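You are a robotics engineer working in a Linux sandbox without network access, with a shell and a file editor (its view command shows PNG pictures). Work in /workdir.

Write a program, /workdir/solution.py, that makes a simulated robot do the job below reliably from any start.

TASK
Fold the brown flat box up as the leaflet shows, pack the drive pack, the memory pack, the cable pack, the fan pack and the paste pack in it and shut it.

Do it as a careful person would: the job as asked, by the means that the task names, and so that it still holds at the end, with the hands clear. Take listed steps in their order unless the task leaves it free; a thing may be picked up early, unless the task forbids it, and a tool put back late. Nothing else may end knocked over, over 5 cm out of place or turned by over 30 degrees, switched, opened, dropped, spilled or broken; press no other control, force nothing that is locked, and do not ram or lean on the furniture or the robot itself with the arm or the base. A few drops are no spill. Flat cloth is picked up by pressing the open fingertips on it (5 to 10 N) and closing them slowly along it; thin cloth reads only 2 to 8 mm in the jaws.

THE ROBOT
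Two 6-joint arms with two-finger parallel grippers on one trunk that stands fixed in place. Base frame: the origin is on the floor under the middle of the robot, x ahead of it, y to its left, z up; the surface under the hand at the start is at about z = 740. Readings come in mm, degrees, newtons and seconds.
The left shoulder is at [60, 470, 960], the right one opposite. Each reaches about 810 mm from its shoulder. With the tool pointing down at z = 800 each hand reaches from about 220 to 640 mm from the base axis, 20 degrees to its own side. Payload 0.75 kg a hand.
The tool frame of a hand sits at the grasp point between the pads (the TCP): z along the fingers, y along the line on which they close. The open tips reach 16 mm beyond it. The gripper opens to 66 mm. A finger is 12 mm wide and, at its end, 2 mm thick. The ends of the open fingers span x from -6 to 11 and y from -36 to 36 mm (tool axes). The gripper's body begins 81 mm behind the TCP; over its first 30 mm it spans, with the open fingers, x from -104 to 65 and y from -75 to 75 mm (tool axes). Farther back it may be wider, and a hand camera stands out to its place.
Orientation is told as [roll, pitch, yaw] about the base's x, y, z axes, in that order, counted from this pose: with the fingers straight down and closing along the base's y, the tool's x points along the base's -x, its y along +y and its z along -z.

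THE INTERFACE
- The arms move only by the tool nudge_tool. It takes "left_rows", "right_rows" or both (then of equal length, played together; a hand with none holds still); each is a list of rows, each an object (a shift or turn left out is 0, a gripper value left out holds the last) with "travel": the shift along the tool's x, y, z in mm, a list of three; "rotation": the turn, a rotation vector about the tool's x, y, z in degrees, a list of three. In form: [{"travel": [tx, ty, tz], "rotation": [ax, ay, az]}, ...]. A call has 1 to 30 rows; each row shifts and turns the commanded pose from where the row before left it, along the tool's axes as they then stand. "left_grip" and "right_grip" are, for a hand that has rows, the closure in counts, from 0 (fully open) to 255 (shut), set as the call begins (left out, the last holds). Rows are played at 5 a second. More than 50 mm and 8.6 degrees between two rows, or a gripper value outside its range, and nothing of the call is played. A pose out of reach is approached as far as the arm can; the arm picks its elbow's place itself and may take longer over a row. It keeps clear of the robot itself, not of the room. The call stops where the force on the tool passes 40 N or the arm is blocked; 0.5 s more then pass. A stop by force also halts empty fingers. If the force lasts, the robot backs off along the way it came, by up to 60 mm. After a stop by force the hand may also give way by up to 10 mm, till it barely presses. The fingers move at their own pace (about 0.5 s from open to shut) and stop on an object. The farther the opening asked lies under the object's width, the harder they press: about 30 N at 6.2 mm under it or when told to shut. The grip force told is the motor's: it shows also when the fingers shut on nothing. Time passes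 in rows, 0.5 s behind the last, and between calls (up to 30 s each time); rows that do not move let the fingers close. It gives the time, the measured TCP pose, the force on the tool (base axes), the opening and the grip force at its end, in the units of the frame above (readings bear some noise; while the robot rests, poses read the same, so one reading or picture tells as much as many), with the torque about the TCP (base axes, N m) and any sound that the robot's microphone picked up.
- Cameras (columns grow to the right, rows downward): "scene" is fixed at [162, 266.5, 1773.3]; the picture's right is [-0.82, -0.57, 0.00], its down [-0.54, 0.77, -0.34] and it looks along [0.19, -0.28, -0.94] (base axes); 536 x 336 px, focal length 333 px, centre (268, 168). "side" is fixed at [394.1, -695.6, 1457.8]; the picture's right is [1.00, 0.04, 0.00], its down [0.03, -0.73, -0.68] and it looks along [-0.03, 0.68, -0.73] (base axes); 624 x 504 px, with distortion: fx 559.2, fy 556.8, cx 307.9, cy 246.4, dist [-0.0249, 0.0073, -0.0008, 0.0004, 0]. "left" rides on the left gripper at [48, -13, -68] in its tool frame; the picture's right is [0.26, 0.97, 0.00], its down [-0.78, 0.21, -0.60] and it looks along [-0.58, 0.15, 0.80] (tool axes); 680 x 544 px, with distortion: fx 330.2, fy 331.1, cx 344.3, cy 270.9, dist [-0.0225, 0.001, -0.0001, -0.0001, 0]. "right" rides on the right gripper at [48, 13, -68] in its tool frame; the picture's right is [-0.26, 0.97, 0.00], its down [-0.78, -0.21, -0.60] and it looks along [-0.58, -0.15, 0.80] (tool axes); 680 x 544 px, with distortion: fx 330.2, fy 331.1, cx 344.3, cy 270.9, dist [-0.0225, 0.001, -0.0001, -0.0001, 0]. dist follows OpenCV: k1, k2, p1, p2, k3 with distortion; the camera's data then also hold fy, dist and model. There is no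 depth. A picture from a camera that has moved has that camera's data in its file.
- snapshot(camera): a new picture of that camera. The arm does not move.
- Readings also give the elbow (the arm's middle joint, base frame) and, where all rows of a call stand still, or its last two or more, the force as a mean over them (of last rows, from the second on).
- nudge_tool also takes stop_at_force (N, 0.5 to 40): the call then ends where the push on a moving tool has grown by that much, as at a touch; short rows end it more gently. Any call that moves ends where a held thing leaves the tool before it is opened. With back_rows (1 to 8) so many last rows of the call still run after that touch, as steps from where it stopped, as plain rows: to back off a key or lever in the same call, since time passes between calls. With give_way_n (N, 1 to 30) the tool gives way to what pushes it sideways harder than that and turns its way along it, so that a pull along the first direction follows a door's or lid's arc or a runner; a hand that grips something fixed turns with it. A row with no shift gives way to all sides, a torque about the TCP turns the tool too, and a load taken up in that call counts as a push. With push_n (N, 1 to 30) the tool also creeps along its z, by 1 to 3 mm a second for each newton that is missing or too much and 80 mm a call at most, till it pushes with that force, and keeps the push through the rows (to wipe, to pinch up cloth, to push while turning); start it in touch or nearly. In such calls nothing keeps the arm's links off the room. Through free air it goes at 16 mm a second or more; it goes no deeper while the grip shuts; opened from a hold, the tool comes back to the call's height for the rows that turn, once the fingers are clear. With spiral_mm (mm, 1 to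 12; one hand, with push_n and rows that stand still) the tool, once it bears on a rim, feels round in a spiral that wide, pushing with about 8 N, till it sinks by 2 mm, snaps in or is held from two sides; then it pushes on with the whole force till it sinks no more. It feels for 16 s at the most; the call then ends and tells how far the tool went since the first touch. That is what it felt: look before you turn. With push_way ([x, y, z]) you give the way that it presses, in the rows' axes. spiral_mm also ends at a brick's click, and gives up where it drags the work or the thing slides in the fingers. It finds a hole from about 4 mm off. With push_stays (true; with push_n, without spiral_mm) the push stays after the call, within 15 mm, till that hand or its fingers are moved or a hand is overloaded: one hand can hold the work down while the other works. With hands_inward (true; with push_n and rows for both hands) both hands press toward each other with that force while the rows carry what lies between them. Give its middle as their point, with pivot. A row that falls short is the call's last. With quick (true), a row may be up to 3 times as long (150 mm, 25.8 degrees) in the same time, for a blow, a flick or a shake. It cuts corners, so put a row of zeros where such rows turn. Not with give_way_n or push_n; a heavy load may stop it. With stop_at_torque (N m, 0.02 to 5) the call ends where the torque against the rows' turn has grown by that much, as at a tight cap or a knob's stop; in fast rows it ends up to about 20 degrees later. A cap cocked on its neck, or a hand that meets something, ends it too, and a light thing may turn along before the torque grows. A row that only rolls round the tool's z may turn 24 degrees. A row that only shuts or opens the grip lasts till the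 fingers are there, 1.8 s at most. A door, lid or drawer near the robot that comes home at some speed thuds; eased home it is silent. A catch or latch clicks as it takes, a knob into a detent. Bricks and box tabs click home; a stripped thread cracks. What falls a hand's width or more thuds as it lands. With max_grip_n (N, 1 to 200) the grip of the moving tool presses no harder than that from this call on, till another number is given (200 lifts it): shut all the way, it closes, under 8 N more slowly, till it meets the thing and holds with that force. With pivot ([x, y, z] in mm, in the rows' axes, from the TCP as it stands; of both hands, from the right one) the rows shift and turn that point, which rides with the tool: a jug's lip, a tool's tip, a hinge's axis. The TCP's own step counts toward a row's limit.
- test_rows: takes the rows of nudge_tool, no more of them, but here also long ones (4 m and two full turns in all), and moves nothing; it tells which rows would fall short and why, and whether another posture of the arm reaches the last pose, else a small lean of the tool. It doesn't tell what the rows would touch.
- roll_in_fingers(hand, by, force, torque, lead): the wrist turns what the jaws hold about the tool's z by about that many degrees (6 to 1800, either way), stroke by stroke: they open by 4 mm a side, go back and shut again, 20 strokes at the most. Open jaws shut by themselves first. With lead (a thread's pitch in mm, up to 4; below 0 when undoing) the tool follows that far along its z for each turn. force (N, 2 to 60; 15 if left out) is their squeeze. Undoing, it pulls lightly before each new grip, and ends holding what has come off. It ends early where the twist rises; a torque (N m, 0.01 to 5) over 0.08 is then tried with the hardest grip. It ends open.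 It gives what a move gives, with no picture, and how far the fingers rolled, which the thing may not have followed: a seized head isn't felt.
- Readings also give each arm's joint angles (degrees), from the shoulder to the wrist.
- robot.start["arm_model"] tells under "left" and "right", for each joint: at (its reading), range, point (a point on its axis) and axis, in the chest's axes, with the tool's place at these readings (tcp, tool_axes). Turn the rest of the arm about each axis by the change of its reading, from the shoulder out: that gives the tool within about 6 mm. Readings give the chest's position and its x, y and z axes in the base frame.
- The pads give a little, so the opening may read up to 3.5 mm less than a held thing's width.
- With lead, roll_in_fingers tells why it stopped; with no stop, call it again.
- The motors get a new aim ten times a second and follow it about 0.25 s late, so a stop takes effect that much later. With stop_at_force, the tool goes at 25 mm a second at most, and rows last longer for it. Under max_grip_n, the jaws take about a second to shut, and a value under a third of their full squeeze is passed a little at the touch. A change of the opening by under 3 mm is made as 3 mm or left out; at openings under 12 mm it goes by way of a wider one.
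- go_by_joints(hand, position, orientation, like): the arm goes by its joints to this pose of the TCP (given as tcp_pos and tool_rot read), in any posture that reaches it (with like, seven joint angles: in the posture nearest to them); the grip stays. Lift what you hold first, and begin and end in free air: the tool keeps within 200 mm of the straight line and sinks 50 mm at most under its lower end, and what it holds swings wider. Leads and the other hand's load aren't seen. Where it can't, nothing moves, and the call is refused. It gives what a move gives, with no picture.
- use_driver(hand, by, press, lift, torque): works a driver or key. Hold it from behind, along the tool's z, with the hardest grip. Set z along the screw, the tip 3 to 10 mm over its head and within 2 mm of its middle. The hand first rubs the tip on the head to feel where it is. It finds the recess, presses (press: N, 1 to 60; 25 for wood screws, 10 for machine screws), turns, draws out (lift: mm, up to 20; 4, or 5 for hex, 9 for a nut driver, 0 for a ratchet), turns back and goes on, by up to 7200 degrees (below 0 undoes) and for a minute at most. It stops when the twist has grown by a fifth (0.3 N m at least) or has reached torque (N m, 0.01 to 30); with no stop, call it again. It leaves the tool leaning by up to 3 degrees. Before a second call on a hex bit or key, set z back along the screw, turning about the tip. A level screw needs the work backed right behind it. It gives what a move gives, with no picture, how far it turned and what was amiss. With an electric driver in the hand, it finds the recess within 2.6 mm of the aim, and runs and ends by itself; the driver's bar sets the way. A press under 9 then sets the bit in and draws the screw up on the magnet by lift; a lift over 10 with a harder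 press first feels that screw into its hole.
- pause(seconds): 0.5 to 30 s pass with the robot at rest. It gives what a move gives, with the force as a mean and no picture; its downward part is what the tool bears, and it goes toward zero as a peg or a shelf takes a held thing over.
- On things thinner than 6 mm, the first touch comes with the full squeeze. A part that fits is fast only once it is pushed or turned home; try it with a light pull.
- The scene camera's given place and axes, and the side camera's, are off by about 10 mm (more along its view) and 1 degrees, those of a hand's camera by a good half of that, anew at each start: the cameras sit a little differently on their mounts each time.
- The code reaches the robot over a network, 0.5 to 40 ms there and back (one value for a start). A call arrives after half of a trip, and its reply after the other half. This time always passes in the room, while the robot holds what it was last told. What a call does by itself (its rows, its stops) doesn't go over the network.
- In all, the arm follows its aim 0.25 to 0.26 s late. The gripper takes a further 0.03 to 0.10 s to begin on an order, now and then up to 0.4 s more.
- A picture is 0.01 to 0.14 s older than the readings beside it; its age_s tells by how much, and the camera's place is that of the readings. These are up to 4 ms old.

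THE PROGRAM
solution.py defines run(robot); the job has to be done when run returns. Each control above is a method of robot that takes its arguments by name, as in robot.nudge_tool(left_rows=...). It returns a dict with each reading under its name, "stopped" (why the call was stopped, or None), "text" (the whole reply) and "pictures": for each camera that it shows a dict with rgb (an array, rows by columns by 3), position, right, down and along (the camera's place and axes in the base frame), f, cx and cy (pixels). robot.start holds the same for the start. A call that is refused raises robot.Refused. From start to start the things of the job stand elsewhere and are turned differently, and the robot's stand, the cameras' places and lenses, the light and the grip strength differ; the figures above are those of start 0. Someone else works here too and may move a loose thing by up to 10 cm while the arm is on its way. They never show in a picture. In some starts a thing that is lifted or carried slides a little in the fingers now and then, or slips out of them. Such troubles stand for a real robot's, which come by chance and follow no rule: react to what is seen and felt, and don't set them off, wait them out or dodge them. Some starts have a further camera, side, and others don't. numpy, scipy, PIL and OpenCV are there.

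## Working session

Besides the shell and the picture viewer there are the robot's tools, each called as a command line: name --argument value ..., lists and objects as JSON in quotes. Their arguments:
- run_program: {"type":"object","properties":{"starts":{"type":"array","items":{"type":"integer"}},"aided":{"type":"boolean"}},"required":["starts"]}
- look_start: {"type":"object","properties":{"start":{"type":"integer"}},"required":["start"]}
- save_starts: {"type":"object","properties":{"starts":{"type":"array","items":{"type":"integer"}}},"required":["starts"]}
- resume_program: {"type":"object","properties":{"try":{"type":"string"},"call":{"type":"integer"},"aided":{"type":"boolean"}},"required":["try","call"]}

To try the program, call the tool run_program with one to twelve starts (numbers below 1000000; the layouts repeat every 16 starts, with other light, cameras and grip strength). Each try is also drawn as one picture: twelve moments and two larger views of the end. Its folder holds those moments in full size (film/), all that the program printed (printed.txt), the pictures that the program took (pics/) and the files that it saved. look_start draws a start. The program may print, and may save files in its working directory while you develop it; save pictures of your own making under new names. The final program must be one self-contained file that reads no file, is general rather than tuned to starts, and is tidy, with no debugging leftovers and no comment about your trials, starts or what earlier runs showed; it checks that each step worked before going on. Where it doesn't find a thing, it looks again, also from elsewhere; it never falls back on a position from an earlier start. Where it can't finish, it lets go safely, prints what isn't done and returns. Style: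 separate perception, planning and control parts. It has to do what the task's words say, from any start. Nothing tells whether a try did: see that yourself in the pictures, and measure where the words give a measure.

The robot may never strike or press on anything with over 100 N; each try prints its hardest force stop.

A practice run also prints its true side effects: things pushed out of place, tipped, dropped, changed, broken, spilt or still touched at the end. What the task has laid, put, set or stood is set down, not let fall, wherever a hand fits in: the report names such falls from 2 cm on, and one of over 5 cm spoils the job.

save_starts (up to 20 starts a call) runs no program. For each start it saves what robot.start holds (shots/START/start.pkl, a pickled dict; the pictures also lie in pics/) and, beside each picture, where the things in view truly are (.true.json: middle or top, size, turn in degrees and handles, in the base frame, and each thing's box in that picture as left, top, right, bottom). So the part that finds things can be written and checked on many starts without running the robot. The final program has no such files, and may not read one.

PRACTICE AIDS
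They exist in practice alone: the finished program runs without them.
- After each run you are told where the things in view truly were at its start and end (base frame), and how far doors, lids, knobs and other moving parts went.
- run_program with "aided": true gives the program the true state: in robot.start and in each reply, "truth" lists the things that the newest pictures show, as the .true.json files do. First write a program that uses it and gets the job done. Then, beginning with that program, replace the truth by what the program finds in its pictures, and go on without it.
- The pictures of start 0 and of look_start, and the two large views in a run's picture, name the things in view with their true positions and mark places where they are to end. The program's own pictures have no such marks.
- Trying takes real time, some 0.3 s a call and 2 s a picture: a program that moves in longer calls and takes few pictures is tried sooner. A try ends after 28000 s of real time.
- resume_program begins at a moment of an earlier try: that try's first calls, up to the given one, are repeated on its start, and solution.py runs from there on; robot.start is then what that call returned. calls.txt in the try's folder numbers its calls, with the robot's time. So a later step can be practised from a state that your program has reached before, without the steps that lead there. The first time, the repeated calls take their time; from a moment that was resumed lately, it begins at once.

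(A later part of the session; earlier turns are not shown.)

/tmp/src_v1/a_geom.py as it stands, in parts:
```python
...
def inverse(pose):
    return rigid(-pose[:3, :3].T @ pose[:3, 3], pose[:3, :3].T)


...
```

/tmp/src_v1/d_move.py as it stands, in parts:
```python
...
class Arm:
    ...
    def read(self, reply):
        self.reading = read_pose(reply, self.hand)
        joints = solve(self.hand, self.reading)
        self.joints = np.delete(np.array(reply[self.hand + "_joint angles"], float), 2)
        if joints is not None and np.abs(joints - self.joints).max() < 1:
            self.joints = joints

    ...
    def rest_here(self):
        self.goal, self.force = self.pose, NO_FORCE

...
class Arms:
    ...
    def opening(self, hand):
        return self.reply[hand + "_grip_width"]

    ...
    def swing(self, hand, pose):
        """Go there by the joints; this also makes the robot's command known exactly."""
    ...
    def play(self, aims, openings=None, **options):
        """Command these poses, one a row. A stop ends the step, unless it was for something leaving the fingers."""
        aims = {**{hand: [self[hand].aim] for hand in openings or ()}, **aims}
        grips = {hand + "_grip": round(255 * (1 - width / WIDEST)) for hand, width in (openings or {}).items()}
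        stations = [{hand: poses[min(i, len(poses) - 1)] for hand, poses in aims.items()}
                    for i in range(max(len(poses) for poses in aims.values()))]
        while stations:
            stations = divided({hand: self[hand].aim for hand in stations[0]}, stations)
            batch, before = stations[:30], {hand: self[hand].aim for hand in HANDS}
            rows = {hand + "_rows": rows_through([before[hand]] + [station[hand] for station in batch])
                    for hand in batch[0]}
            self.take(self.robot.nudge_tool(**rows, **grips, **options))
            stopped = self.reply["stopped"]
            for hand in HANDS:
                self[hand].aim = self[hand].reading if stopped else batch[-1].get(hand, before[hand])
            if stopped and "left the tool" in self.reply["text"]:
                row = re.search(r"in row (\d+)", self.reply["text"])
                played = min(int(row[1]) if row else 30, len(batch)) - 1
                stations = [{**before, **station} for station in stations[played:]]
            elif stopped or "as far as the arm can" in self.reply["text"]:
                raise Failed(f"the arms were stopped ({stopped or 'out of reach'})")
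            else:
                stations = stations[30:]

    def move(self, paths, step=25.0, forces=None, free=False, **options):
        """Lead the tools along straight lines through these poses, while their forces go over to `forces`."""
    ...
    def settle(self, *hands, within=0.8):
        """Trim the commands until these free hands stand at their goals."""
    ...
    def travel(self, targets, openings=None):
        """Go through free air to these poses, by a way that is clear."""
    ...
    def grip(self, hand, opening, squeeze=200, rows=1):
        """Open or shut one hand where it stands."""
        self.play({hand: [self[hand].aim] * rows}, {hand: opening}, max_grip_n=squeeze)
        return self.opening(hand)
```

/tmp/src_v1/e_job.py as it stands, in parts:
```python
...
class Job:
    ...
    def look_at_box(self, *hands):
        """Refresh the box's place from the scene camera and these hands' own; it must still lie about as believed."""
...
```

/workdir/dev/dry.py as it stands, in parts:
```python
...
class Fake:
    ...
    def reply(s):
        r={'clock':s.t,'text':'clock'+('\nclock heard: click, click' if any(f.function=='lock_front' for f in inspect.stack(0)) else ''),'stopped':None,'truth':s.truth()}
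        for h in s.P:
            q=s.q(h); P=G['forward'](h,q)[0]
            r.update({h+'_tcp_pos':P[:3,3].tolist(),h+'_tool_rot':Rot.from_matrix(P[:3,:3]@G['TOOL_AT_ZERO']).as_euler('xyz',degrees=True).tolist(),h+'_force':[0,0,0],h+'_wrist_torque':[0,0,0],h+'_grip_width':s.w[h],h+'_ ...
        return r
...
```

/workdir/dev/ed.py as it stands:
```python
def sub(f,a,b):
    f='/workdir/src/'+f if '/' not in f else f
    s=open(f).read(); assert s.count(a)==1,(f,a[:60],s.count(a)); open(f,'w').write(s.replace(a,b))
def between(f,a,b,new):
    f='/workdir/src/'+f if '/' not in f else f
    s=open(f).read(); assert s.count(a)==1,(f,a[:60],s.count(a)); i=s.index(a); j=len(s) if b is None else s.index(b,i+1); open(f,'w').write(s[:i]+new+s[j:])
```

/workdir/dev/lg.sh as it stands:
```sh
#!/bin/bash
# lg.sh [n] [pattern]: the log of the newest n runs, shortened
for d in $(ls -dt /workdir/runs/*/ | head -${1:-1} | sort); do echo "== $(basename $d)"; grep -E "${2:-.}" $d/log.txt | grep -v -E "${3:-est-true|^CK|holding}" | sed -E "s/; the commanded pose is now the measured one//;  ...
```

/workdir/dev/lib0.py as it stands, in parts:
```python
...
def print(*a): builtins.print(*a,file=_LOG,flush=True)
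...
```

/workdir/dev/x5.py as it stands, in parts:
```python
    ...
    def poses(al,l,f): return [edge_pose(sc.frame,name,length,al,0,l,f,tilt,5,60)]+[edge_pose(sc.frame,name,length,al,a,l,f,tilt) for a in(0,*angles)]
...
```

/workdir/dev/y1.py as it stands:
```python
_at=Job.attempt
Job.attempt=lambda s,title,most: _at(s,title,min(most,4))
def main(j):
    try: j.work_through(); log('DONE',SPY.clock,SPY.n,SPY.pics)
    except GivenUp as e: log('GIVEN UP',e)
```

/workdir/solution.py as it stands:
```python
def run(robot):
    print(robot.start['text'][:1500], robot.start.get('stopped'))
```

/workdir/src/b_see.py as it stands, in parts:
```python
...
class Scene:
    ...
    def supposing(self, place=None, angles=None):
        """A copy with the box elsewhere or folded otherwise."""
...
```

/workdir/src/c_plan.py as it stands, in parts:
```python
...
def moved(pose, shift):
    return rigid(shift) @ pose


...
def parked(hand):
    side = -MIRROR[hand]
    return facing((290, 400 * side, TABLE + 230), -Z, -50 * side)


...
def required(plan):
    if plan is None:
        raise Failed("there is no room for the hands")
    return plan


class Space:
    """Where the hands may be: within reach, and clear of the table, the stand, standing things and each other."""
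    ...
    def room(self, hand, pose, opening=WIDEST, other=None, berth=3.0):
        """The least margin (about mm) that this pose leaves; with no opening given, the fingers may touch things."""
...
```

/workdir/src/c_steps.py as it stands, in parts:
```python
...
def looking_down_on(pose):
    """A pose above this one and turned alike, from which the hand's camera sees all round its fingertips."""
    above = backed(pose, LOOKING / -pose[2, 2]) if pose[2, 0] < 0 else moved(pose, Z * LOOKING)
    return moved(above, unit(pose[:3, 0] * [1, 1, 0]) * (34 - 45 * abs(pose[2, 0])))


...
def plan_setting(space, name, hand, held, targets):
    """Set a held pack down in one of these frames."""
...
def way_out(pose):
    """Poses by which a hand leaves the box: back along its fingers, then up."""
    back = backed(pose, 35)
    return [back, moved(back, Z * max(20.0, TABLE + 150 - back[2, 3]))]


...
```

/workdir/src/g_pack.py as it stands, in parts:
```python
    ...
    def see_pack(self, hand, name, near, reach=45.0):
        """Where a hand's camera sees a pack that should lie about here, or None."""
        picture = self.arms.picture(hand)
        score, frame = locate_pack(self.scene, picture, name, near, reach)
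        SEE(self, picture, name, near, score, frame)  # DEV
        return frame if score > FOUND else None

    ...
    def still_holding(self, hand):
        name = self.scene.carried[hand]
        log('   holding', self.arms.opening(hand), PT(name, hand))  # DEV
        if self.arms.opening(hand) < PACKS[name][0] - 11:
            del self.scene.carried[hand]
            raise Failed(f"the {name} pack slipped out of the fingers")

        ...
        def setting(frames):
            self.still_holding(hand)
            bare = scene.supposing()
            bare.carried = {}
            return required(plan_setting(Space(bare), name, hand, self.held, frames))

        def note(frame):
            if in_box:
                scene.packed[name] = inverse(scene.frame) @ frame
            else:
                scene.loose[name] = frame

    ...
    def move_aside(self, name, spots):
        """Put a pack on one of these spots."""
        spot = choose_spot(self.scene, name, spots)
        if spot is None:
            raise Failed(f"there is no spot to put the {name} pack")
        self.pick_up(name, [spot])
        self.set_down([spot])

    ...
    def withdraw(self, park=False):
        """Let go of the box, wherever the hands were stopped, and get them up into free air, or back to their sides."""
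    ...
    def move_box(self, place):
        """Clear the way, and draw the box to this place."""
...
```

```bash
cd /workdir && cat src/g_pack.py
```

```text
    # ---- the packs

    def see_pack(self, hand, name, near, reach=45.0):
        """Where a hand's camera sees a pack that should lie about here, or None."""
        picture = self.arms.picture(hand)
        score, frame = locate_pack(self.scene, picture, name, near, reach)
        SEE(self, picture, name, near, score, frame)  # DEV
        return frame if score > FOUND else None

    def pick_up(self, name, targets):
        """Go over a pack, look at it, and take it so that it can be set down in one of these frames."""
        scene, arms = self.scene, self.arms
        plan = required(plan_picking(scene, name, targets))
        hand = plan.hand
        for _ in range(3):
            arms.travel({hand: plan.poses[0], other_hand(hand): parked(other_hand(hand))}, openings={hand: WIDEST})
            believed = scene.loose.pop(name)
            found = self.see_pack(hand, name, believed)
            if found is None:
                raise Failed(f"the {name} pack isn't where it was")
            scene.loose[name] = found
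            plan = required(plan_picking(scene, name, targets, [hand]))
            distance, angle = apart(plan.poses[0], arms[hand].goal)
            if distance < 30 and angle < 25:
                break
        log('pick', name, hand, 'lean', plan.lean, plan.worth)  # DEV
        arms[hand].contact = TIP
        _, above, _, around = plan.poses
        arms.move({hand: [above, moved(around, Z * 18)]}, free=True, openings={hand: plan.opening})
        arms.settle(hand, within=1.5)
        arms.move({hand: around}, 9.0, free=True)
        del scene.loose[name]
        width = arms.grip(hand, 0, PACK_GRIP, rows=6)
        log('   gripped', width, arms.reply[hand + '_gripper_force'], PT(name, hand))  # DEV
        if not -9 < width - PACKS[name][0] < 3:
            raise Failed(f"the fingers closed to {width} mm at the {name} pack")
        scene.carried[hand], self.held = name, plan.held
        arms.move({hand: above}, 20.0, free=True)

    def still_holding(self, hand):
        name = self.scene.carried[hand]
        log('   holding', self.arms.opening(hand), PT(name, hand))  # DEV
        if self.arms.opening(hand) < PACKS[name][0] - 11:
            del self.scene.carried[hand]
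            raise Failed(f"the {name} pack slipped out of the fingers")

    def set_down(self, targets, in_box=False):
        """Carry the held pack to one of these frames and let go of it there."""
        scene, arms = self.scene, self.arms
        (hand, name), = scene.carried.items()

        def setting(frames):
            self.still_holding(hand)
            bare = scene.supposing()
            bare.carried = {}
            return required(plan_setting(Space(bare), name, hand, self.held, frames))

        def note(frame):
            if in_box:
                scene.packed[name] = inverse(scene.frame) @ frame
            else:
                scene.loose[name] = frame

        final, believed = setting(targets), scene.frame
        arms.travel({hand: final.poses[0]})
        self.still_holding(hand)
        if in_box:
            self.look_at_box(hand)
            final = setting([scene.frame @ inverse(believed) @ final.frame])
        arms.move({hand: moved(final.poses[1], Z * 26)}, 20.0, free=True)
        arms.settle(hand, within=1.2)
        arms.move({hand: final.poses[1]}, 7.0, free=True)
        self.still_holding(hand)
        del scene.carried[hand]
        note(final.frame)
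        arms.grip(hand, PACKS[name][0] + 6, rows=2)
        arms.move({hand: [moved(final.poses[1], Z * 30), final.poses[0]]}, 15.0, free=True)
        look = looking_down_on(final.poses[1])
        arms.travel({hand: look} if Space(scene).room(hand, look) > 0 else {}, openings={hand: WIDEST})
        found = self.see_pack(hand, name, final.frame, 25.0)
        if found is not None:
            note(found)

    def move_aside(self, name, spots):
        """Put a pack on one of these spots."""
        spot = choose_spot(self.scene, name, spots)
        if spot is None:
            raise Failed(f"there is no spot to put the {name} pack")
        self.pick_up(name, [spot])
        self.set_down([spot])

    def free_hands(self):
        """Lay a pack that a mishap has left in a hand on a bare spot."""
        scene = self.scene
        for hand, name in list(scene.carried.items()):
            spots = free_spots(scene, name, parked(hand)[:3, 3] + X * 100, [scene.place])
            self.set_down(spots[:12])

    def pack(self, names):
        """Find the first of these packs and lay it in its slot; or move the box or the pack so that a hand can."""
        scene, name = self.scene, names[0]
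        while name not in scene.loose:
            self.attempt(f"finding the {name} pack", 6)
            self.find_packs([name], self.look_around(self.tries[f"finding the {name} pack"]))
        plan, moves = plan_packing(scene, name, scene.loose[name]), self.tries["moving for " + name]
        if in_tray(scene, name, scene.loose[name]):
            if plan is None or self.tries[f"packing the {name} pack"] > 3:
                scene.packed[name] = inverse(scene.frame) @ scene.loose.pop(name)
                return
        elif plan is None or plan.worth < 14 - 6 * moves:
            self.attempt("moving for " + name, 5)
            place = packing_place(scene, names) if moves % 2 == 0 else None
            log('>> move for', name, place, plan and plan.worth)  # DEV
            if place is None:
                self.move_aside(name, handy_spots(scene, name))
            else:
                self.move_box(place)
            return
        self.attempt(f"packing the {name} pack", 6)
        self.pick_up(name, slots(scene))
        self.set_down(slots(scene), in_box=True)
        log('packed', name, place_of(scene.packed[name]), PT(name))  # DEV
        self.doubtful = None if names[1:] else ()

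    # ---- the course of the job

    def attempt(self, title, most):
        self.tries[title] += 1
        if self.tries[title] > most:
            raise GivenUp(title)

    def withdraw(self, park=False):
        """Let go of the box, wherever the hands were stopped, and get them up into free air, or back to their sides."""
        arms = self.arms
        for _ in range(3):
            for hand in HANDS:
                arms[hand].rest_here()
            with contextlib.suppress(Failed, arms.robot.Refused):
                arms.move({hand: arms[hand].pose for hand in self.empty_hands}, free=True, max_grip_n=200,
                          openings={hand: min(max(arms.opening(hand) + 8, 26), WIDEST) for hand in self.empty_hands})
                for hand in HANDS:
                    arms[hand].rest_here()
                    arms.move({hand: way_out(arms[hand].pose)}, 15.0, free=True)
                for hand in HANDS:
                    arms.swing(hand, parked(hand) if park else arms[hand].goal)
                return
            log('withdraw failed')  # DEV

    def move_box(self, place):
        """Clear the way, and draw the box to this place."""
        scene = self.scene
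        places = [place, mirrored(scene, HOME)]
        for name in list(scene.loose):
            if clearance(footprints(scene, places), name, scene.loose[name]) < 30:
                self.move_aside(name, free_spots(scene, name, scene.loose[name][:3, 3], places))
        if distance_between(place, scene.place) > 12:
            if max(scene.angles[name] for name in SIDES) > 64:
                self.carry_box(place)
            else:
                self.slide_box(place)

    def take_step(self, step):
        """Do a step where the box lies, or first move the box to where the hands have room for it."""
        scene, tries = self.scene, self.tries
        place = scene.place
        shunned = [place] if tries[step.title] == 2 and not tries["moving for " + step.title] else []
        supposed = scene.supposing()
        supposed.loose = {}
        plan = step.planner(supposed)
        patience = tries["moving for " + step.title]
        if plan is None or plan.worth < step.enough - 5 * patience or shunned:
            self.attempt("moving for " + step.title, 6)
            place = required(choose_place(scene, *step.wishes, shunned))
            log('>> move for', step.title, scene.place, '->', place, plan and plan.worth)  # DEV
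            self.move_box(place)
            return
        if any(clearance(footprints(scene, []), name, frame) < 22 for name, frame in scene.loose.items()):
            self.attempt("clearing for " + step.title, 4)
            self.move_box(place)
            return
        self.attempt(step.title, 5)
        log('>>', step.title, 'worth', plan.worth)  # DEV
        self.doubtful = step.doubtful
        scene.worked.update(step.doubtful)
        getattr(self, step.action)(step.planner(scene) or plan, *step.arguments)

    def go_on(self):
        """Do the next thing that the job needs."""
        scene = self.scene
        if not self.calibrated:
            self.calibrate()
        elif self.tries[ROLLING] and self.arms.clicked and not self.locked:
            self.locked, self.doubtful = True, ()
            for name, angle in LOCKED.items():
                scene.expect_angle(name, angle, 1.5)
        elif self.doubtful is not None:
            self.survey(self.doubtful)
            self.doubtful = None
        else:
            CK('%02d' % sum(self.tries.values()))  # DEV
            self.doubtful = ()
            self.free_hands()
            step = next_fold(scene, self.locked, self.tries)
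            if step is None and self.waiting:
                self.pack(self.waiting)
            else:
                self.take_step(step or shutting_step(scene))

    @property
    def waiting(self):
        return [name for name in PACKS if name not in self.scene.packed]

    @property
    def undone(self):
        """What the job still lacks, in words."""
        lacks = [] if self.locked else ["the box isn't folded up"]
        lacks += [f"the {name} pack isn't in the box" for name in self.waiting]
        return lacks + ([] if self.doubtful is None and is_shut(self.scene) else ["the box isn't shut"])

    def work_through(self):
        while self.undone:
            try:
                self.go_on()
            except (Failed, self.arms.robot.Refused) as trouble:
                log('FAILED:', trouble); T('failed')  # DEV
                title = f"getting over this: {trouble}"
                self.withdraw(park=self.tries[title] % 4 == 3)
                self.attempt(title, 10)


def run(robot):
    job = Job(robot)
    try:
        job.work_through()
    except GivenUp as step:
        with contextlib.suppress(Failed, robot.Refused):
            job.free_hands()
        job.withdraw()
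        print(f"Gave up {step}. Not done: {'; '.join(job.undone)}.")
    else:
        print("The box is folded, packed and shut.")
```

```bash
cd /workdir && grep -n "def plan_setting\|def plan_picking\|def turned_alike\|def way_out\|def parked\|def within_reach\|def looking_down_on\|def required\|class Plan\|def plan_packing\|def slots" src/*.py; python3 - <<'E'
import re,glob
src=''.join(open(f).read() for f in sorted(glob.glob('/workdir/src/[a-y]_*.py')))
for n in ['plan_setting','plan_picking','turned_alike','way_out','parked','within_reach','required','slots','plan_packing','solve']:
    m=re.search(r'^def %s\(.*?(?=^\S)'%n,src,re.S|re.M)
    print(m.group(0) if m else n+' ??')
E
```

```text
src/a_geom.py:156:def within_reach(hand, pose):
src/c_plan.py:57:def parked(hand):
src/c_plan.py:81:class Plan:
src/c_plan.py:98:def required(plan):
src/c_steps.py:344:def looking_down_on(pose):
src/c_steps.py:350:def turned_alike(name, frame):
src/c_steps.py:364:def plan_setting(space, name, hand, held, targets):
src/c_steps.py:375:def plan_picking(scene, name, targets, hands=HANDS):
src/c_steps.py:400:def slots(scene):
src/c_steps.py:410:def plan_packing(scene, name, frame):
src/c_steps.py:540:def way_out(pose):
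def plan_setting(space, name, hand, held, targets):
    """Set a held pack down in one of these frames."""
    plans = []
    for frame in (frame for target in targets for frame in turned_alike(name, target)):
        pose = frame @ held
        room = room_in_tray(space.frame, pose, PACKS[name][0] + 6)
        if room > 0:
            plans.append(Plan(hand, [moved(pose, Z * LOOKING), pose], max(4 - room, 0), None, frame=frame))
    return space.best(plans)



def plan_picking(scene, name, targets, hands=HANDS):
    """Take a pack so that the same hand can set it down in one of these frames."""
    supposed = scene.supposing()
    supposed.loose = {**scene.loose, **{other: scene.frame @ frame for other, frame in scene.packed.items()}}
    space, plans = Space(supposed, without=[name]), []
    for hand, frame, lean, cant, (twist, spare) in itertools.product(
            hands, turned_alike(name, scene.loose[name]), range(-50, 51, 10), (0, -12, 12), GRASPS):
        pose = frame @ turn(Z, twist) @ around_pack(name, lean, cant)
        held = moved(around_pack(name, lean), Z * PACKS[name][0] / 2 * abs(sin(cant)))
        penalty = 0.15 * abs(lean) + max(abs(lean) - 45, 0) + abs(cant) + 0.5 * abs(twist) + max(20 - spare, 0)
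        plans.append(Plan(hand, [looking_down_on(pose), moved(pose, Z * 75), moved(pose, Z * 35), pose], penalty,
                          min(PACKS[name][0] + spare, WIDEST), held=held, lean=lean))
    best, settings = None, {}
    for plan in sorted(plans, key=lambda plan: plan.penalty):
        if best is not None and 2 * ROOMY - plan.penalty <= best.worth:
            break
        if space.fits(plan):
            if (plan.hand, plan.lean) not in settings:
                settings[plan.hand, plan.lean] = plan_setting(space, name, plan.hand, plan.held, targets)
            setting = settings[plan.hand, plan.lean]
            if setting is not None and (best is None or plan.score + setting.score > best.worth):
                best, plan.worth = plan, plan.score + setting.score
    return best



def turned_alike(name, frame):
    """The frames in which a pack would lie just the same."""
    return [frame @ turn(Z, yaw) for yaw in range(0, 360, 90 if PACKS[name][0] == PACKS[name][1] else 180)]



def way_out(pose):
    """Poses by which a hand leaves the box: back along its fingers, then up."""
    back = backed(pose, 35)
    return [back, moved(back, Z * max(20.0, TABLE + 150 - back[2, 3]))]



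def parked(hand):
    side = -MIRROR[hand]
    return facing((290, 400 * side, TABLE + 230), -Z, -50 * side)



def within_reach(hand, pose):
    """The pose, drawn toward the shoulder if the arm would be all but straight."""
    reach = pose[:3, 3] - WRIST_TO_TCP * pose[:3, 2] - SHOULDER[hand]
    excess = np.linalg.norm(reach) - (np.linalg.norm(UPPER_ARM) + FOREARM - 2.5)
    return rigid(-unit(reach) * max(excess, 0.0)) @ pose



def required(plan):
    if plan is None:
        raise Failed("there is no room for the hands")
    return plan



def slots(scene):
    """The frames in which the next pack may be laid: on the box's floor while there is room, then on another pack."""
    piles = {u: [] for u in COLUMNS}
    for name, frame in scene.packed.items():
        piles[min(COLUMNS, key=lambda u: abs(u - frame[0, 3]))].append(PACKS[name][2])
    layer = min(len(pile) for pile in piles.values())
    return [scene.frame @ rigid((u * (1 - 0.1 * layer), 0, CARD + sum(pile)))
            for u, pile in piles.items() if len(pile) == layer]



def plan_packing(scene, name, frame):
    """Take a pack that lies in this frame into the box."""
    supposed = scene.supposing()
    supposed.loose = {**scene.loose, name: frame}
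    return plan_picking(supposed, name, slots(scene))



def solve(hand, pose):
    """The joint angles that give this pose of the tool, or None where it is too far."""
    reach = pose[:3, 3] - WRIST_TO_TCP * pose[:3, 2] - SHOULDER[hand]
    span, upper = np.linalg.norm(reach), np.linalg.norm(UPPER_ARM)
    if not 20 < span < upper + FOREARM - 0.2:
        return None
    heading = math.degrees(math.atan2(reach[1], reach[0]))
    slope = math.degrees(math.acos(reach[2] / span))
    at_shoulder = math.acos((upper ** 2 + span ** 2 - FOREARM ** 2) / (2 * upper * span))
    at_wrist = math.acos((FOREARM ** 2 + span ** 2 - upper ** 2) / (2 * FOREARM * span))
    shoulder = slope - math.degrees(at_shoulder + math.atan2(UPPER_ARM[0], UPPER_ARM[2]))
    dip = slope + math.degrees(at_wrist)
    rest = (rotation(Z * heading) @ rotation(Y * dip)).T @ pose[:3, :3]
    first, pitch, last = np.degrees([math.atan2(rest[1, 2], rest[0, 2]), math.acos(np.clip(rest[2, 2], -1, 1)),
                                     math.atan2(rest[2, 1], -rest[2, 0])])
    sign = MIRROR[hand]
    return np.array([sign * heading, shoulder, dip - shoulder, sign * first, pitch, sign * last])
```

```bash
cd /workdir && sed -n 75,135p src/c_plan.py; grep -n "def look_at_box" -A22 src/e_job.py; ls -d runs/* 2>/dev/null | tail -5; ls | head -40
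```

```text
    for leg in range(len(paths[HANDS[0]]) - 1):
        count = math.ceil(max(np.dot(apart(*path[leg:leg + 2]), (1, 1.5)) for path in paths.values()) / 30)
        for share in (np.arange(count) + 1) / count:
            yield {hand: between(*path[leg:leg + 2], share) for hand, path in paths.items()}


class Plan:
    """Poses that a hand is to pass through, how much they are disliked, and the choices that led to them."""

    def __init__(self, hand, poses, penalty=0.0, opening=WIDEST, **choices):
        self.hand, self.poses, self.penalty, self.opening = hand, poses, penalty, opening
        self.room = None
        vars(self).update(choices)

    @property
    def score(self):
        return self.room - self.penalty

    def balls(self):
        return np.vstack([balls(self.hand, pose, solve(self.hand, pose), self.opening) for pose in self.poses])


def required(plan):
    if plan is None:
        raise Failed("there is no room for the hands")
    return plan


class Space:
    """Where the hands may be: within reach, and clear of the table, the stand, standing things and each other."""

    def __init__(self, scene, frame=None, angles=None, without=()):
        self.scene = scene
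        self.frame = scene.frame if frame is None else frame
        self.angles = {**scene.angles, **(angles or {})}
        self.panels = fold(self.frame, self.angles)
        points = np.vstack([apply(self.panels[name], SURFACE[name]) for name in PANELS if name not in without]
                           + [scene.obstacles(without)])
        points = points[points[:, 2] > TABLE + 9]
        self.things = cKDTree(points) if len(points) else None

    def hinge(self, name):
        return hinge_frame(self.panels[PANELS[name][0]], name)

    def room(self, hand, pose, opening=WIDEST, other=None, berth=3.0):
        """The least margin (about mm) that this pose leaves; with no opening given, the fingers may touch things."""
        joints = solve(hand, pose)
        if joints is None:
            return -100.0
        readings = joints - self.scene.joint_errors(hand)
        margin = 2 * min((readings - JOINT_RANGE[0]).min(), (JOINT_RANGE[1] - readings).min())
        margin = min(margin, 0.8 * (joints[2] - STRETCHED))
        if margin < 0:
            return margin
        own = balls(hand, pose, joints, opening)
        if hand in self.scene.carried:
            own = np.vstack([own, *([*apply(pose, (x, 0, 8)), 28] for x in (-26, 4, 34))])
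        table = (own[FINGERS:, 2] - own[FINGERS:, 3]).min() - TABLE - 4
        stand = (np.maximum(own[:, 0] - PLATFORM_X, own[:, 2] - PLATFORM_Z) - own[:, 3]).min() - 16
        margin = min(margin, 3 * table, stand)
109:    def look_at_box(self, *hands):
110-        """Refresh the box's place from the scene camera and these hands' own; it must still lie about as believed."""
111-        pictures = [self.arms.picture(camera) for camera in ("scene", *hands)]
112-        trial = self.scene.supposing()
113-        trial.expect_place()
114-        refit(trial, pictures)
115-        NOTE(self, 'look', pictures, trial)  # DEV
116-        if not fits_pictures(trial, pictures, least_mark=-0.045):
117-            raise Failed("the box isn't where it was")
118-        self.scene.adopt(trial)
119-
120-    def survey(self, doubtful):
121-        """Look the box over with all cameras, from elsewhere if need be; the creases named may stand at any angle."""
122-        scene, arms = self.scene, self.arms
123-        at_lid = any(name in family("back") for name in doubtful)
124-        trials = []
125-        for height, creases in ((0, doubtful), (70, doubtful), (130, loose_creases(self.locked))):
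126-            target = apply(scene.frame, (0, 150 if at_lid else 0, height))
127-            arms.travel({hand: viewing_pose(Space(scene), hand, target) for hand in HANDS},
128-                        openings=dict.fromkeys(self.empty_hands, WIDEST))
129-            pictures, trial = [arms.picture(camera) for camera in ("scene", *HANDS)], scene.supposing()
130-            fits = make_out(trial, pictures, creases)
131-            SURVEY(self, pictures, creases, trial, fits)  # DEV
runs/073_start207
runs/074_start208
runs/075_start206
runs/076_start206
runs/077_start206
__pycache__
dev
pics
runs
shots
solution.py
src
start0
t1.py
t2.py
t3.py
t4.py
t5.py
t6.py
t7.py
v
```

```bash
cd /workdir && cp -r src /tmp/src_v1b && python3 - <<'E'
exec(open('/workdir/dev/ed.py').read())
f='g_pack.py'
import inspect
print(open('/workdir/dev/ed.py').read())
E
```

```text
def sub(f,a,b):
    f='/workdir/src/'+f if '/' not in f else f
    s=open(f).read(); assert s.count(a)==1,(f,a[:60],s.count(a)); open(f,'w').write(s.replace(a,b))
def between(f,a,b,new):
    f='/workdir/src/'+f if '/' not in f else f
    s=open(f).read(); assert s.count(a)==1,(f,a[:60],s.count(a)); i=s.index(a); j=len(s) if b is None else s.index(b,i+1); open(f,'w').write(s[:i]+new+s[j:])
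```

```bash
cd /workdir && python3 - <<'E'
exec(open('/workdir/dev/ed.py').read())
f='g_pack.py'
sub(f,'''            if distance < 30 and angle < 25:
                break
''','''            if distance < 30 and angle < 25:
                break
        else:
            arms.travel({hand: plan.poses[0]})
''')
between(f,'''        def setting(frames):''','''    def move_aside(''','''        def note(frame):
            if in_box:
                scene.packed[name] = inverse(scene.frame) @ frame
            else:
                scene.loose[name] = frame

        self.still_holding(hand)
        bare, believed = scene.supposing(), scene.frame
        bare.carried = {}
        plan = required(plan_setting(Space(bare), name, hand, self.held, targets))
        arms.travel({hand: plan.poses[0]})
        self.still_holding(hand)
        if in_box:
            self.look_at_box(hand)
        above, down, frame = (scene.frame @ inverse(believed) @ pose for pose in (*plan.poses, plan.frame))
        arms.move({hand: moved(down, Z * 26)}, 20.0, free=True)
        arms.settle(hand, within=1.2)
        arms.move({hand: down}, 7.0, free=True)
        self.still_holding(hand)
        del scene.carried[hand]
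        note(frame)
        arms.grip(hand, PACKS[name][0] + 6, rows=2)
        arms.move({hand: [moved(down, Z * 30), above]}, 15.0, free=True)
        look = looking_down_on(down)
        arms.travel({hand: look} if Space(scene).room(hand, look) > 0 else {}, openings={hand: WIDEST})
        found = self.see_pack(hand, name, frame, 25.0)
        if found is not None:
            note(found)

''')
between(f,'''    def withdraw(self''','''    def move_box(''','''    def withdraw(self, park=False):
        """Let go of the box, wherever the hands were stopped, and get them up into free air, or back to their sides."""
        arms = self.arms
        regardless = contextlib.suppress(Failed, arms.robot.Refused)
        for hand in HANDS:
            arms[hand].rest_here()
        with regardless:
            arms.move({hand: arms[hand].pose for hand in self.empty_hands}, free=True, max_grip_n=200,
                      openings={hand: min(max(arms.opening(hand) + 8, 26), WIDEST) for hand in self.empty_hands})
        caught = list(HANDS)
        for hand in 3 * HANDS:
            with regardless:
                if hand in caught:
                    arms[hand].rest_here()
                    arms.move({hand: way_out(arms[hand].pose)}, 15.0, free=True)
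                    caught.remove(hand)
        for hand in HANDS:
            arms[hand].rest_here()
            for pose in [arms[hand].goal, parked(hand)][::-1 if park else 1]:
                with regardless:
                    arms.swing(hand, pose)
                    break

''')
f='d_move.py'
sub(f,'''            stopped = self.reply["stopped"]
            for hand in HANDS:
                self[hand].aim = self[hand].reading if stopped else batch[-1].get(hand, before[hand])
''','''            stopped, fell_short = self.reply["stopped"], "as far as the arm can" in self.reply["text"]
            for hand in HANDS if stopped else batch[0]:
                self[hand].aim = self[hand].reading if stopped or fell_short else batch[-1][hand]
''')
sub(f,'''            elif stopped or "as far as the arm can" in self.reply["text"]:''','''            elif stopped or fell_short:''')
E
grep -n "^HANDS" src/*.py; grep -n "def empty_hands" -A3 src/*.py
```

```text
src/a_geom.py:23:HANDS = ("left", "right")
src/e_job.py:31:    def empty_hands(self):
src/e_job.py-32-        return [hand for hand in HANDS if hand not in self.scene.carried]
src/e_job.py-33-
src/e_job.py-34-    # ---- looking
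```

```bash
cd /workdir && python3 - <<'E'
exec(open('/workdir/dev/ed.py').read())
f='g_pack.py'
between(f,'''    def withdraw(self''','''    def move_box(''','''    def insist(self, move, *arguments):
        """Try a move up to three times, each from where the hands have come to rest; tell whether it was made."""
        for _ in range(3):
            for hand in HANDS:
                self.arms[hand].rest_here()
            with contextlib.suppress(Failed, self.arms.robot.Refused):
                move(*arguments)
                return True
            log('withdraw failed')  # DEV
        return False

    def withdraw(self, park=False):
        """Let go of the box, wherever the hands were stopped, and get them up into free air, or back to their sides."""
        arms = self.arms
        openings = {hand: min(max(arms.opening(hand) + 8, 26), WIDEST) for hand in self.empty_hands}
        self.insist(lambda: arms.move({hand: arms[hand].pose for hand in openings}, free=True, openings=openings,
                                      max_grip_n=200))
        for hand in HANDS:
            self.insist(lambda arm: arms.move({arm.hand: way_out(arm.pose)}, 15.0, free=True), arms[hand])
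        for hand in HANDS:
            if not self.insist(lambda arm: arms.swing(arm.hand, arm.pose), arms[hand]) or park:
                self.insist(arms.swing, hand, parked(hand))

''')
E
cat dev/go.sh; timeout 560 dev/go.sh 5 y1.py 2>&1 | tail -15 | cut -c1-200
```

```text
#!/bin/bash
# go.sh start xN.py [run ck]: build, dry-run; a failed dry run leaves a solution.py that stops at once
cd /workdir/dev; s=$1; shift; python3 mk.py "$@" || { echo "(" > ../solution.py; exit; }
o=$(python3 dry.py $((s%16)) 2>&1); if echo "$o" | grep -q -E 'Error|Traceback|File "'; then echo "$o" | tail -12 | cut -c1-200; echo "(" > ../solution.py; else echo "$o" | grep -E 'DRY|noplan|FAIL' | sort | uniq -c | head -5; echo built; fi
built
```

run_program --starts '[206,207,208]'

```text
start 206: the program ran to its end; ended at 972 s after 646 calls; force stops 0; side effects: none; picture: runs/078_start206/film.png
truly, at the start (base frame, mm): brown flat box middle [424.0, -179.0, 741.0], turned 7.0 degrees; drive pack middle [555.0, 237.0, 748.0], turned 166.0 degrees; brown flat box inside top [424.0, -178.0, 743.0], turned 7.0 degrees; memory pack middle [425.0, 242.0, 748.0], turned -132.0 degrees; cable pack middle [678.0, -376.0, 749.0], turned -105.0 degrees; fan pack middle [430.0, -530.0, 749.0], turned 98.0 degrees; paste pack middle [465.0, 352.0, 749.0], turned -80.0 degrees; brown flat box front wall middle [437.0, -292.0, 741.0], turned to -0.0 degrees (shut 90.0, open 0.0); brown flat box left front ear middle [310.0, -306.0, 741.0], turned to -0.0 degrees (shut 90.0, open 0.0); brown flat box wall top middle [441.0, -321.0, 741.0], turned to -0.0 degrees (shut 90.0, open 0.0); brown flat box inner wall middle [444.0, -351.0, 741.0], turned to -0.0 degrees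 (shut 90.0, open 0.0); brown flat box left side middle [297.0, -194.0, 741.0], turned to 0.0 degrees (shut 90.0, open 0.0); brown flat box lid middle [399.0, 41.0, 741.0], turned to 0.0 degrees (shut 90.0, open 0.0); brown flat box left lid wing middle [281.0, 30.0, 741.0], turned to 0.0 degrees (shut 90.0, open 0.0); brown flat box lid flap middle [387.0, 143.0, 741.0], turned to 0.0 degrees (shut 90.0, open 0.0); brown flat box back wall middle [411.0, -67.0, 741.0], turned to -0.0 degrees (shut 90.0, open 0.0)
truly, at the end (base frame, mm): brown flat box middle [421.0, -81.0, 741.0], turned 2.0 degrees; drive pack middle [420.0, -74.0, 751.0], turned 2.0 degrees; brown flat box inside top [421.0, -79.0, 743.0], turned 2.0 degrees; memory pack middle [367.0, -82.0, 751.0], turned 2.0 degrees; cable pack middle [475.0, -84.0, 752.0], turned 1.0 degrees; fan pack middle [370.0, -83.0, 768.0], turned 93.0 degrees; paste pack middle [420.0, -94.0, 769.0], turned -179.0 degrees; brown flat box left lid wing middle [325.0, -80.0, 770.0], turned to 93.1 degrees (shut 90.0, open 0.0); brown flat box left side middle [320.0, -84.0, 768.0], turned to 89.7 degrees (shut 90.0, open 0.0); brown flat box lid middle [421.0, -74.0, 791.0], turned to 94.5 degrees (shut 90.0, open 0.0); brown flat box left back ear middle [346.0, 0.0, 768.0], turned to 89.8 degrees (shut 90.0, open 0.0); brown flat box left front ear middle [352.0, -167.0, 768.0], turned to 89.6 degrees (shut 90.0, open 0.0); brown flat box wall top middle [424.0, -164.0, 795.0], turned to 85.8 degrees (shut 90.0, open 0.0); brown flat box inner wall middle [424.0, -161.0, 769.0], turned to 93.5 degrees (shut 90.0, open 0.0); brown flat box lid flap middle [424.0, -156.0, 766.0], turned to 85.2 degrees (shut 90.0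, open 0.0); brown flat box back wall middle [418.0, 7.0, 768.0], turned to 87.8 degrees (shut 90.0, open 0.0)
truly, parts that move: brown flat box front wall turns from 90 (shut) to 0 (open) degrees: -0 at the start, -0 to 90.5 on the way, 89.5 at the end; brown flat box left front ear turns from 90 (shut) to 0 (open) degrees: -0 at the start, -39.6 to 148.5 on the way, 89.6 at the end; brown flat box wall top turns from 90 (shut) to 0 (open) degrees: -0 at the start, -0 to 96.8 on the way, 85.8 at the end; brown flat box inner wall turns from 90 (shut) to 0 (open) degrees: -0 at the start, -0 to 111.7 on the way, 93.5 at the end; brown flat box left side turns from 90 (shut) to 0 (open) degrees: 0 at the start, 0 to 149.7 on the way, 89.7 at the end; brown flat box lid turns from 90 (shut) to 0 (open) degrees: 0 at the start, -4.3 to 94.5 on the way, 94.5 at the end; brown flat box left lid wing turns from 90 (shut) to 0 (open) degrees: 0 at the start, 0 to 159.2 on the way, 93.1 at the end; brown flat box lid flap turns from 90 (shut) to 0 (open) degrees: 0 at the start, 0 to 105.3 on the way, 85.2 at the end

start 207: the program ran to its end; ended at 921 s after 618 calls; force stops 0; side effects: none; picture: runs/078_start207/film.png
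truly, at the start (base frame, mm): brown flat box middle [389.0, -100.0, 741.0], turned -1.0 degrees; drive pack middle [450.0, 342.0, 748.0], turned -125.0 degrees; brown flat box inside top [389.0, -98.0, 743.0], turned -1.0 degrees; memory pack middle [512.0, 554.0, 748.0], turned -124.0 degrees; cable pack middle [561.0, -376.0, 749.0], turned -34.0 degrees; fan pack middle [298.0, -350.0, 749.0], turned -119.0 degrees; paste pack middle [466.0, 464.0, 749.0], turned -94.0 degrees; brown flat box lid flap middle [397.0, 225.0, 741.0], turned to 0.0 degrees (shut 90.0, open 0.0); brown flat box left side middle [261.0, -97.0, 741.0], turned to 0.0 degrees (shut 90.0, open 0.0); brown flat box back wall middle [392.0, 14.0, 741.0], turned to -0.0 degrees (shut 90.0, open 0.0); brown flat box lid middle [394.0, 121.0, 741.0], turned to 0.0 degrees (shut 90.0, open 0.0); brown flat box left lid wing middle [277.0, 128.0, 741.0], turned to 0.0 degrees (shut 90.0, open 0.0); brown flat box left back ear middle [264.0, 16.0, 741.0], turned to 0.0 degrees (shut 90.0, open 0.0); brown flat box front wall middle [386.0, -213.0, 741.0], turned to -0.0 degrees (shut 90.0, open 0.0); brown flat box left front ear middle [258.0, -209.0, 741.0], turned to -0.0 degrees (shut 90.0, open 0.0); brown flat box wall top middle [385.0, -243.0, 741.0], turned to -0.0 degrees (shut 90.0, open 0.0)
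truly, at the end (base frame, mm): brown flat box middle [416.0, -81.0, 741.0], turned 1.0 degrees; drive pack middle [411.0, -81.0, 751.0], turned -176.0 degrees; brown flat box inside top [416.0, -79.0, 743.0], turned 1.0 degrees; memory pack middle [362.0, -84.0, 751.0], turned 1.0 degrees; cable pack middle [471.0, -77.0, 752.0], turned -179.0 degrees; fan pack middle [364.0, -81.0, 768.0], turned -91.0 degrees; paste pack middle [418.0, -84.0, 769.0], turned 1.0 degrees; brown flat box left lid wing middle [319.0, -78.0, 770.0], turned to 90.0 degrees (shut 90.0, open 0.0); brown flat box left side middle [314.0, -83.0, 768.0], turned to 89.8 degrees (shut 90.0, open 0.0); brown flat box lid middle [416.0, -74.0, 791.0], turned to 94.2 degrees (shut 90.0, open 0.0); brown flat box left back ear middle [342.0, 0.0, 768.0], turned to 92.5 degrees (shut 90.0, open 0.0); brown flat box left front ear middle [345.0, -165.0, 768.0], turned to 89.6 degrees (shut 90.0, open 0.0); brown flat box wall top middle [418.0, -164.0, 795.0], turned to 88.1 degrees (shut 90.0, open 0.0); brown flat box inner wall middle [418.0, -160.0, 769.0], turned to 91.1 degrees (shut 90.0, open 0.0); brown flat box lid flap middle [417.0, -156.0, 766.0], turned to 85.6 degrees (shut 90.0, open 0.0); brown flat box back wall middle [414.0, 7.0, 768.0], turned to 88.1 degrees (shut 90.0, open 0.0)
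truly, parts that move: brown flat box lid flap turns from 90 (shut) to 0 (open) degrees: 0 at the start, 0 to 107.2 on the way, 85.6 at the end; brown flat box left side turns from 90 (shut) to 0 (open) degrees: 0 at the start, 0 to 155.3 on the way, 89.8 at the end; brown flat box back wall turns from 90 (shut) to 0 (open) degrees: -0 at the start, -0 to 90.7 on the way, 88.1 at the end; brown flat box lid turns from 90 (shut) to 0 (open) degrees: 0 at the start, -2.4 to 94.2 on the way, 94.2 at the end; brown flat box left lid wing turns from 90 (shut) to 0 (open) degrees: 0 at the start, 0 to 154.1 on the way, 90 at the end; brown flat box left back ear turns from 90 (shut) to 0 (open) degrees: 0 at the start, -59.9 to 167.4 on the way, 92.5 at the end; brown flat box front wall turns from 90 (shut) to 0 (open) degrees: -0 at the start, -0 to 90.5 on the way, 89.5 at the end; brown flat box left front ear turns from 90 (shut) to 0 (open) degrees: -0 at the start, -60 to 150.7 on the way, 89.6 at the end

start 208: the program ran to its end; ended at 1105 s after 740 calls; force stops 0; side effects: none; picture: runs/078_start208/film.png
truly, at the start (base frame, mm): brown flat box middle [399.0, -46.0, 741.0], turned 10.0 degrees; drive pack middle [545.0, 363.0, 748.0], turned 126.0 degrees; brown flat box inside top [399.0, -44.0, 743.0], turned 10.0 degrees; memory pack middle [636.0, 197.0, 748.0], turned 166.0 degrees; cable pack middle [371.0, -332.0, 749.0], turned -174.0 degrees; fan pack middle [598.0, -342.0, 749.0], turned 22.0 degrees; paste pack middle [362.0, 427.0, 749.0], turned -118.0 degrees; brown flat box lid middle [362.0, 172.0, 741.0], turned to 0.0 degrees (shut 90.0, open 0.0); brown flat box right lid wing middle [477.0, 195.0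, 741.0], turned to 0.0 degrees (shut 90.0, open 0.0); brown flat box lid flap middle [344.0, 274.0, 741.0], turned to 0.0 degrees (shut 90.0, open 0.0); brown flat box back wall middle [380.0, 66.0, 741.0], turned to -0.0 degrees (shut 90.0, open 0.0); brown flat box left lid wing middle [245.0, 156.0, 741.0], turned to 0.0 degrees (shut 90.0, open 0.0); brown flat box right back ear middle [506.0, 87.0, 741.0], turned to 0.0 degrees (shut 90.0, open 0.0); brown flat box left back ear middle [254.0, 44.0, 741.0], turned to 0.0 degrees (shut 90.0, open 0.0); brown flat box left side middle [273.0, -67.0, 741.0], turned to 0.0 degrees (shut 90.0, open 0.0); brown flat box right side middle [525.0, -24.0, 741.0], turned to 0.0 degrees (shut 90.0, open 0.0)
truly, at the end (base frame, mm): brown flat box middle [420.0, -57.0, 741.0], turned 7.0 degrees; drive pack middle [419.0, -47.0, 751.0], turned -5.0 degrees; brown flat box inside top [420.0, -55.0, 743.0], turned 7.0 degrees; memory pack middle [364.0, -62.0, 751.0], turned -174.0 degrees; cable pack middle [474.0, -49.0, 752.0], turned -175.0 degrees; fan pack middle [373.0, -61.0, 769.0], turned 6.0 degrees; paste pack middle [422.0, -54.0, 769.0], turned 6.0 degrees; brown flat box left lid wing middle [325.0, -64.0, 771.0], turned to 94.5 degrees (shut 90.0, open 0.0); brown flat box left side middle [319.0, -69.0, 768.0], turned to 89.8 degrees (shut 90.0, open 0.0); brown flat box lid middle [419.0, -50.0, 791.0], turned to 93.8 degrees (shut 90.0, open 0.0); brown flat box left back ear middle [339.0, 14.0, 768.0], turned to 96.0 degrees (shut 90.0, open 0.0); brown flat box left front ear middle [358.0, -148.0, 768.0], turned to 89.6 degrees (shut 90.0, open 0.0); brown flat box wall top middle [430.0, -140.0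, 795.0], turned to 84.9 degrees (shut 90.0, open 0.0); brown flat box inner wall middle [429.0, -136.0, 769.0], turned to 94.3 degrees (shut 90.0, open 0.0); brown flat box back wall middle [410.0, 30.0, 768.0], turned to 88.5 degrees (shut 90.0, open 0.0); brown flat box lid flap middle [429.0, -132.0, 766.0], turned to 86.1 degrees (shut 90.0, open 0.0)
truly, parts that move: brown flat box lid turns from 90 (shut) to 0 (open) degrees: 0 at the start, -3.5 to 93.8 on the way, 93.8 at the end; brown flat box right lid wing turns from 90 (shut) to 0 (open) degrees: 0 at the start, 0 to 163.2 on the way, 95.3 at the end; brown flat box lid flap turns from 90 (shut) to 0 (open) degrees: 0 at the start, 0 to 105.2 on the way, 86.1 at the end; brown flat box back wall turns from 90 (shut) to 0 (open) degrees: -0 at the start, -0 to 90.7 on the way, 88.5 at the end; brown flat box left lid wing turns from 90 (shut) to 0 (open) degrees: 0 at the start, 0 to 161.3 on the way, 94.5 at the end; brown flat box right back ear turns from 90 (shut) to 0 (open) degrees: 0 at the start, -52.4 to 167.4 on the way, 96 at the end; brown flat box left back ear turns from 90 (shut) to 0 (open) degrees: 0 at the start, -54.1 to 168.9 on the way, 96 at the end; brown flat box left side turns from 90 (shut) to 0 (open) degrees: 0 at the start, 0 to 153.5 on the way, 89.8 at the end
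```

```bash
cd /workdir; ls runs | tail -4; W=150 dev/lg.sh 3 'FAILED|GIVEN|NOFIT|stopped|Error|ROUTE.* -|DONE|withdraw failed' zzz | grep -v 'left the tool' | uniq -c | head -40; grep -h '>>' runs/078_start208/printed.txt | cut -c1-120 | head -50
```

```text
077_start206
078_start206
078_start207
078_start208
      1 == 078_start206
      1 FAILED: the fingers closed to 0.0 mm at the paste pack
      1 DONE 972.0 646 184
      1 == 078_start207
      1 DONE 921.0 618 177
      1 == 078_start208
      1 DONE 1105.0 740 218
```

View /workdir/runs/078_start208/film.png

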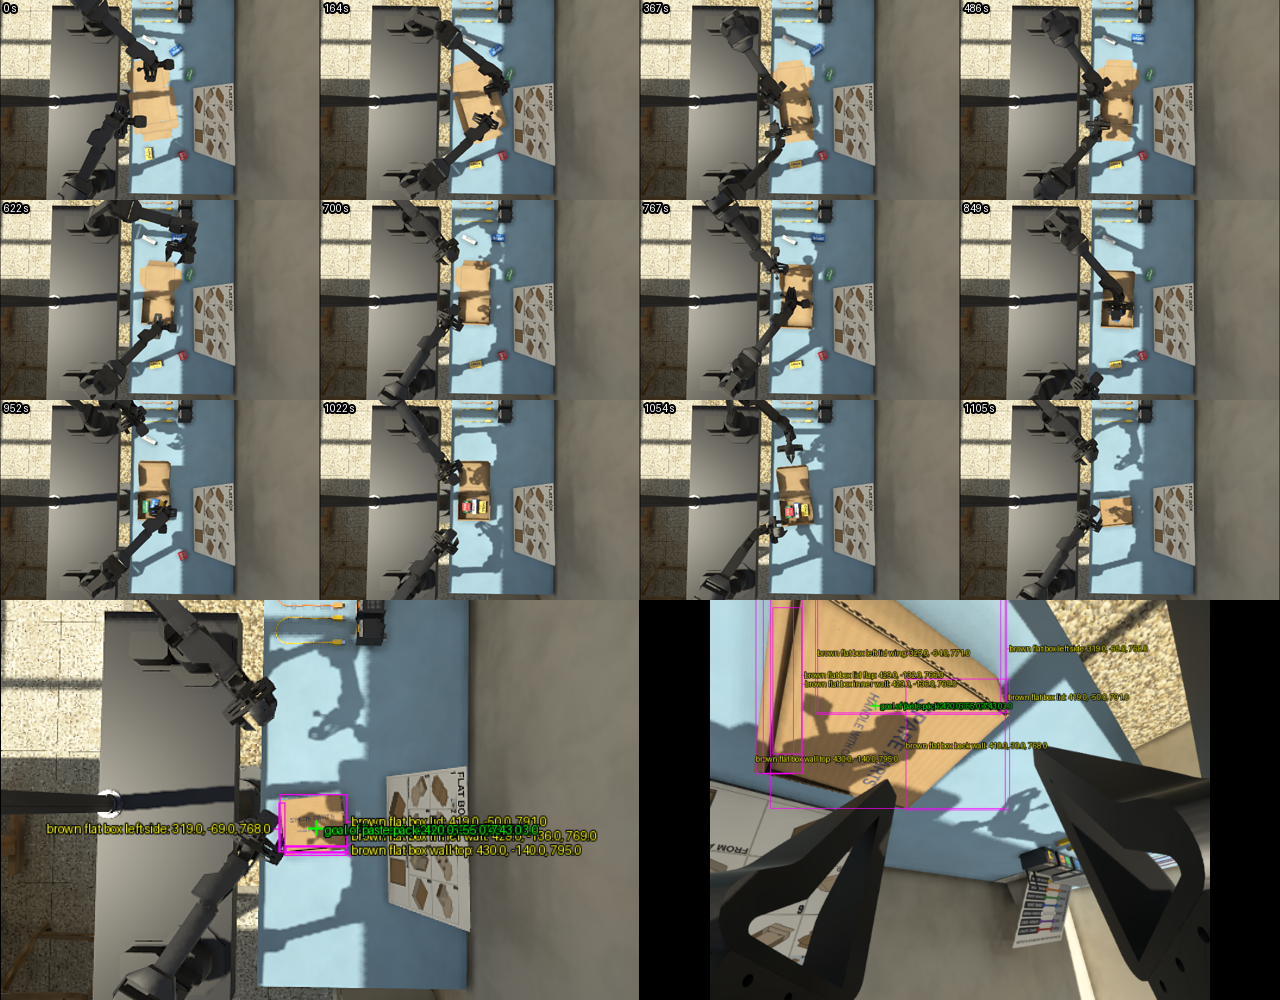

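```bash
cd /workdir && python3 dev/final.py && wc -l solution.py && cp solution.py /tmp/final_v2.py && rm -rf /tmp/src_v2 && cp -r src /tmp/src_v2 && grep -n "DEV\|log(\|open(\|truth\|pickle" solution.py | cut -c1-160 | head; python3 -c "
import ast,sys; ast.parse(open('/workdir/solution.py').read()); print('parses')"; head -30 solution.py | cut -c1-160
```

```text
2834 lines; 1 over 120; longest 121
2833 solution.py
300:        self.hue = np.log((self.rgb[..., ::2] + 4) / (self.rgb[..., 1:2] + 4))
640:            shade, warmth = np.log(sample(picture.brightness, across, 0) + 8), sample(picture.warmth, across, 0)
parses
"""Fold a flat mailer box, put five packs into it and shut it, with two soft arms.

Lengths are in mm and angles in degrees; poses are 4 x 4 matrices in the base frame.
"""
import collections
import contextlib
import copy
import functools
import itertools
import math
import operator
import re

import cv2
import numpy as np
from scipy.ndimage import map_coordinates
from scipy.optimize import least_squares
from scipy.spatial import ConvexHull, cKDTree
from scipy.spatial.distance import cdist
from scipy.spatial.transform import Rotation

TABLE = 740.0
HANDS = ("left", "right")
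X, Y, Z = np.eye(3)
by_score = operator.itemgetter(0)


class Failed(Exception):
    """A step went wrong; it may be tried again."""
```

```bash
cd /workdir && awk 'length>120{print FILENAME": "FNR": "$0}' solution.py; grep -n -F "$(awk 'length>120' solution.py | head -1)" src/*.py | cut -c1-60
```

```text
solution.py: 825: EAR_FROM_AFAR = 0.3               # how much the scene camera counts for an ear, which edge-on is thinner than its pixels
src/b_see2.py:99:EAR_FROM_AFAR = 0.3               # how muc
```

```bash
cd /workdir && python3 - <<'E'
exec(open('/workdir/dev/ed.py').read())
sub('b_see2.py',"how much the scene camera counts for an ear, which edge-on is thinner than its pixels","how much the scene camera counts for an ear, which edge-on is thinner than a pixel")
E
python3 dev/final.py && cp solution.py /tmp/final_v2.py && rm -rf /tmp/src_v2 && cp -r src /tmp/src_v2
```

```text
2834 lines; 0 over 120; longest 120
```

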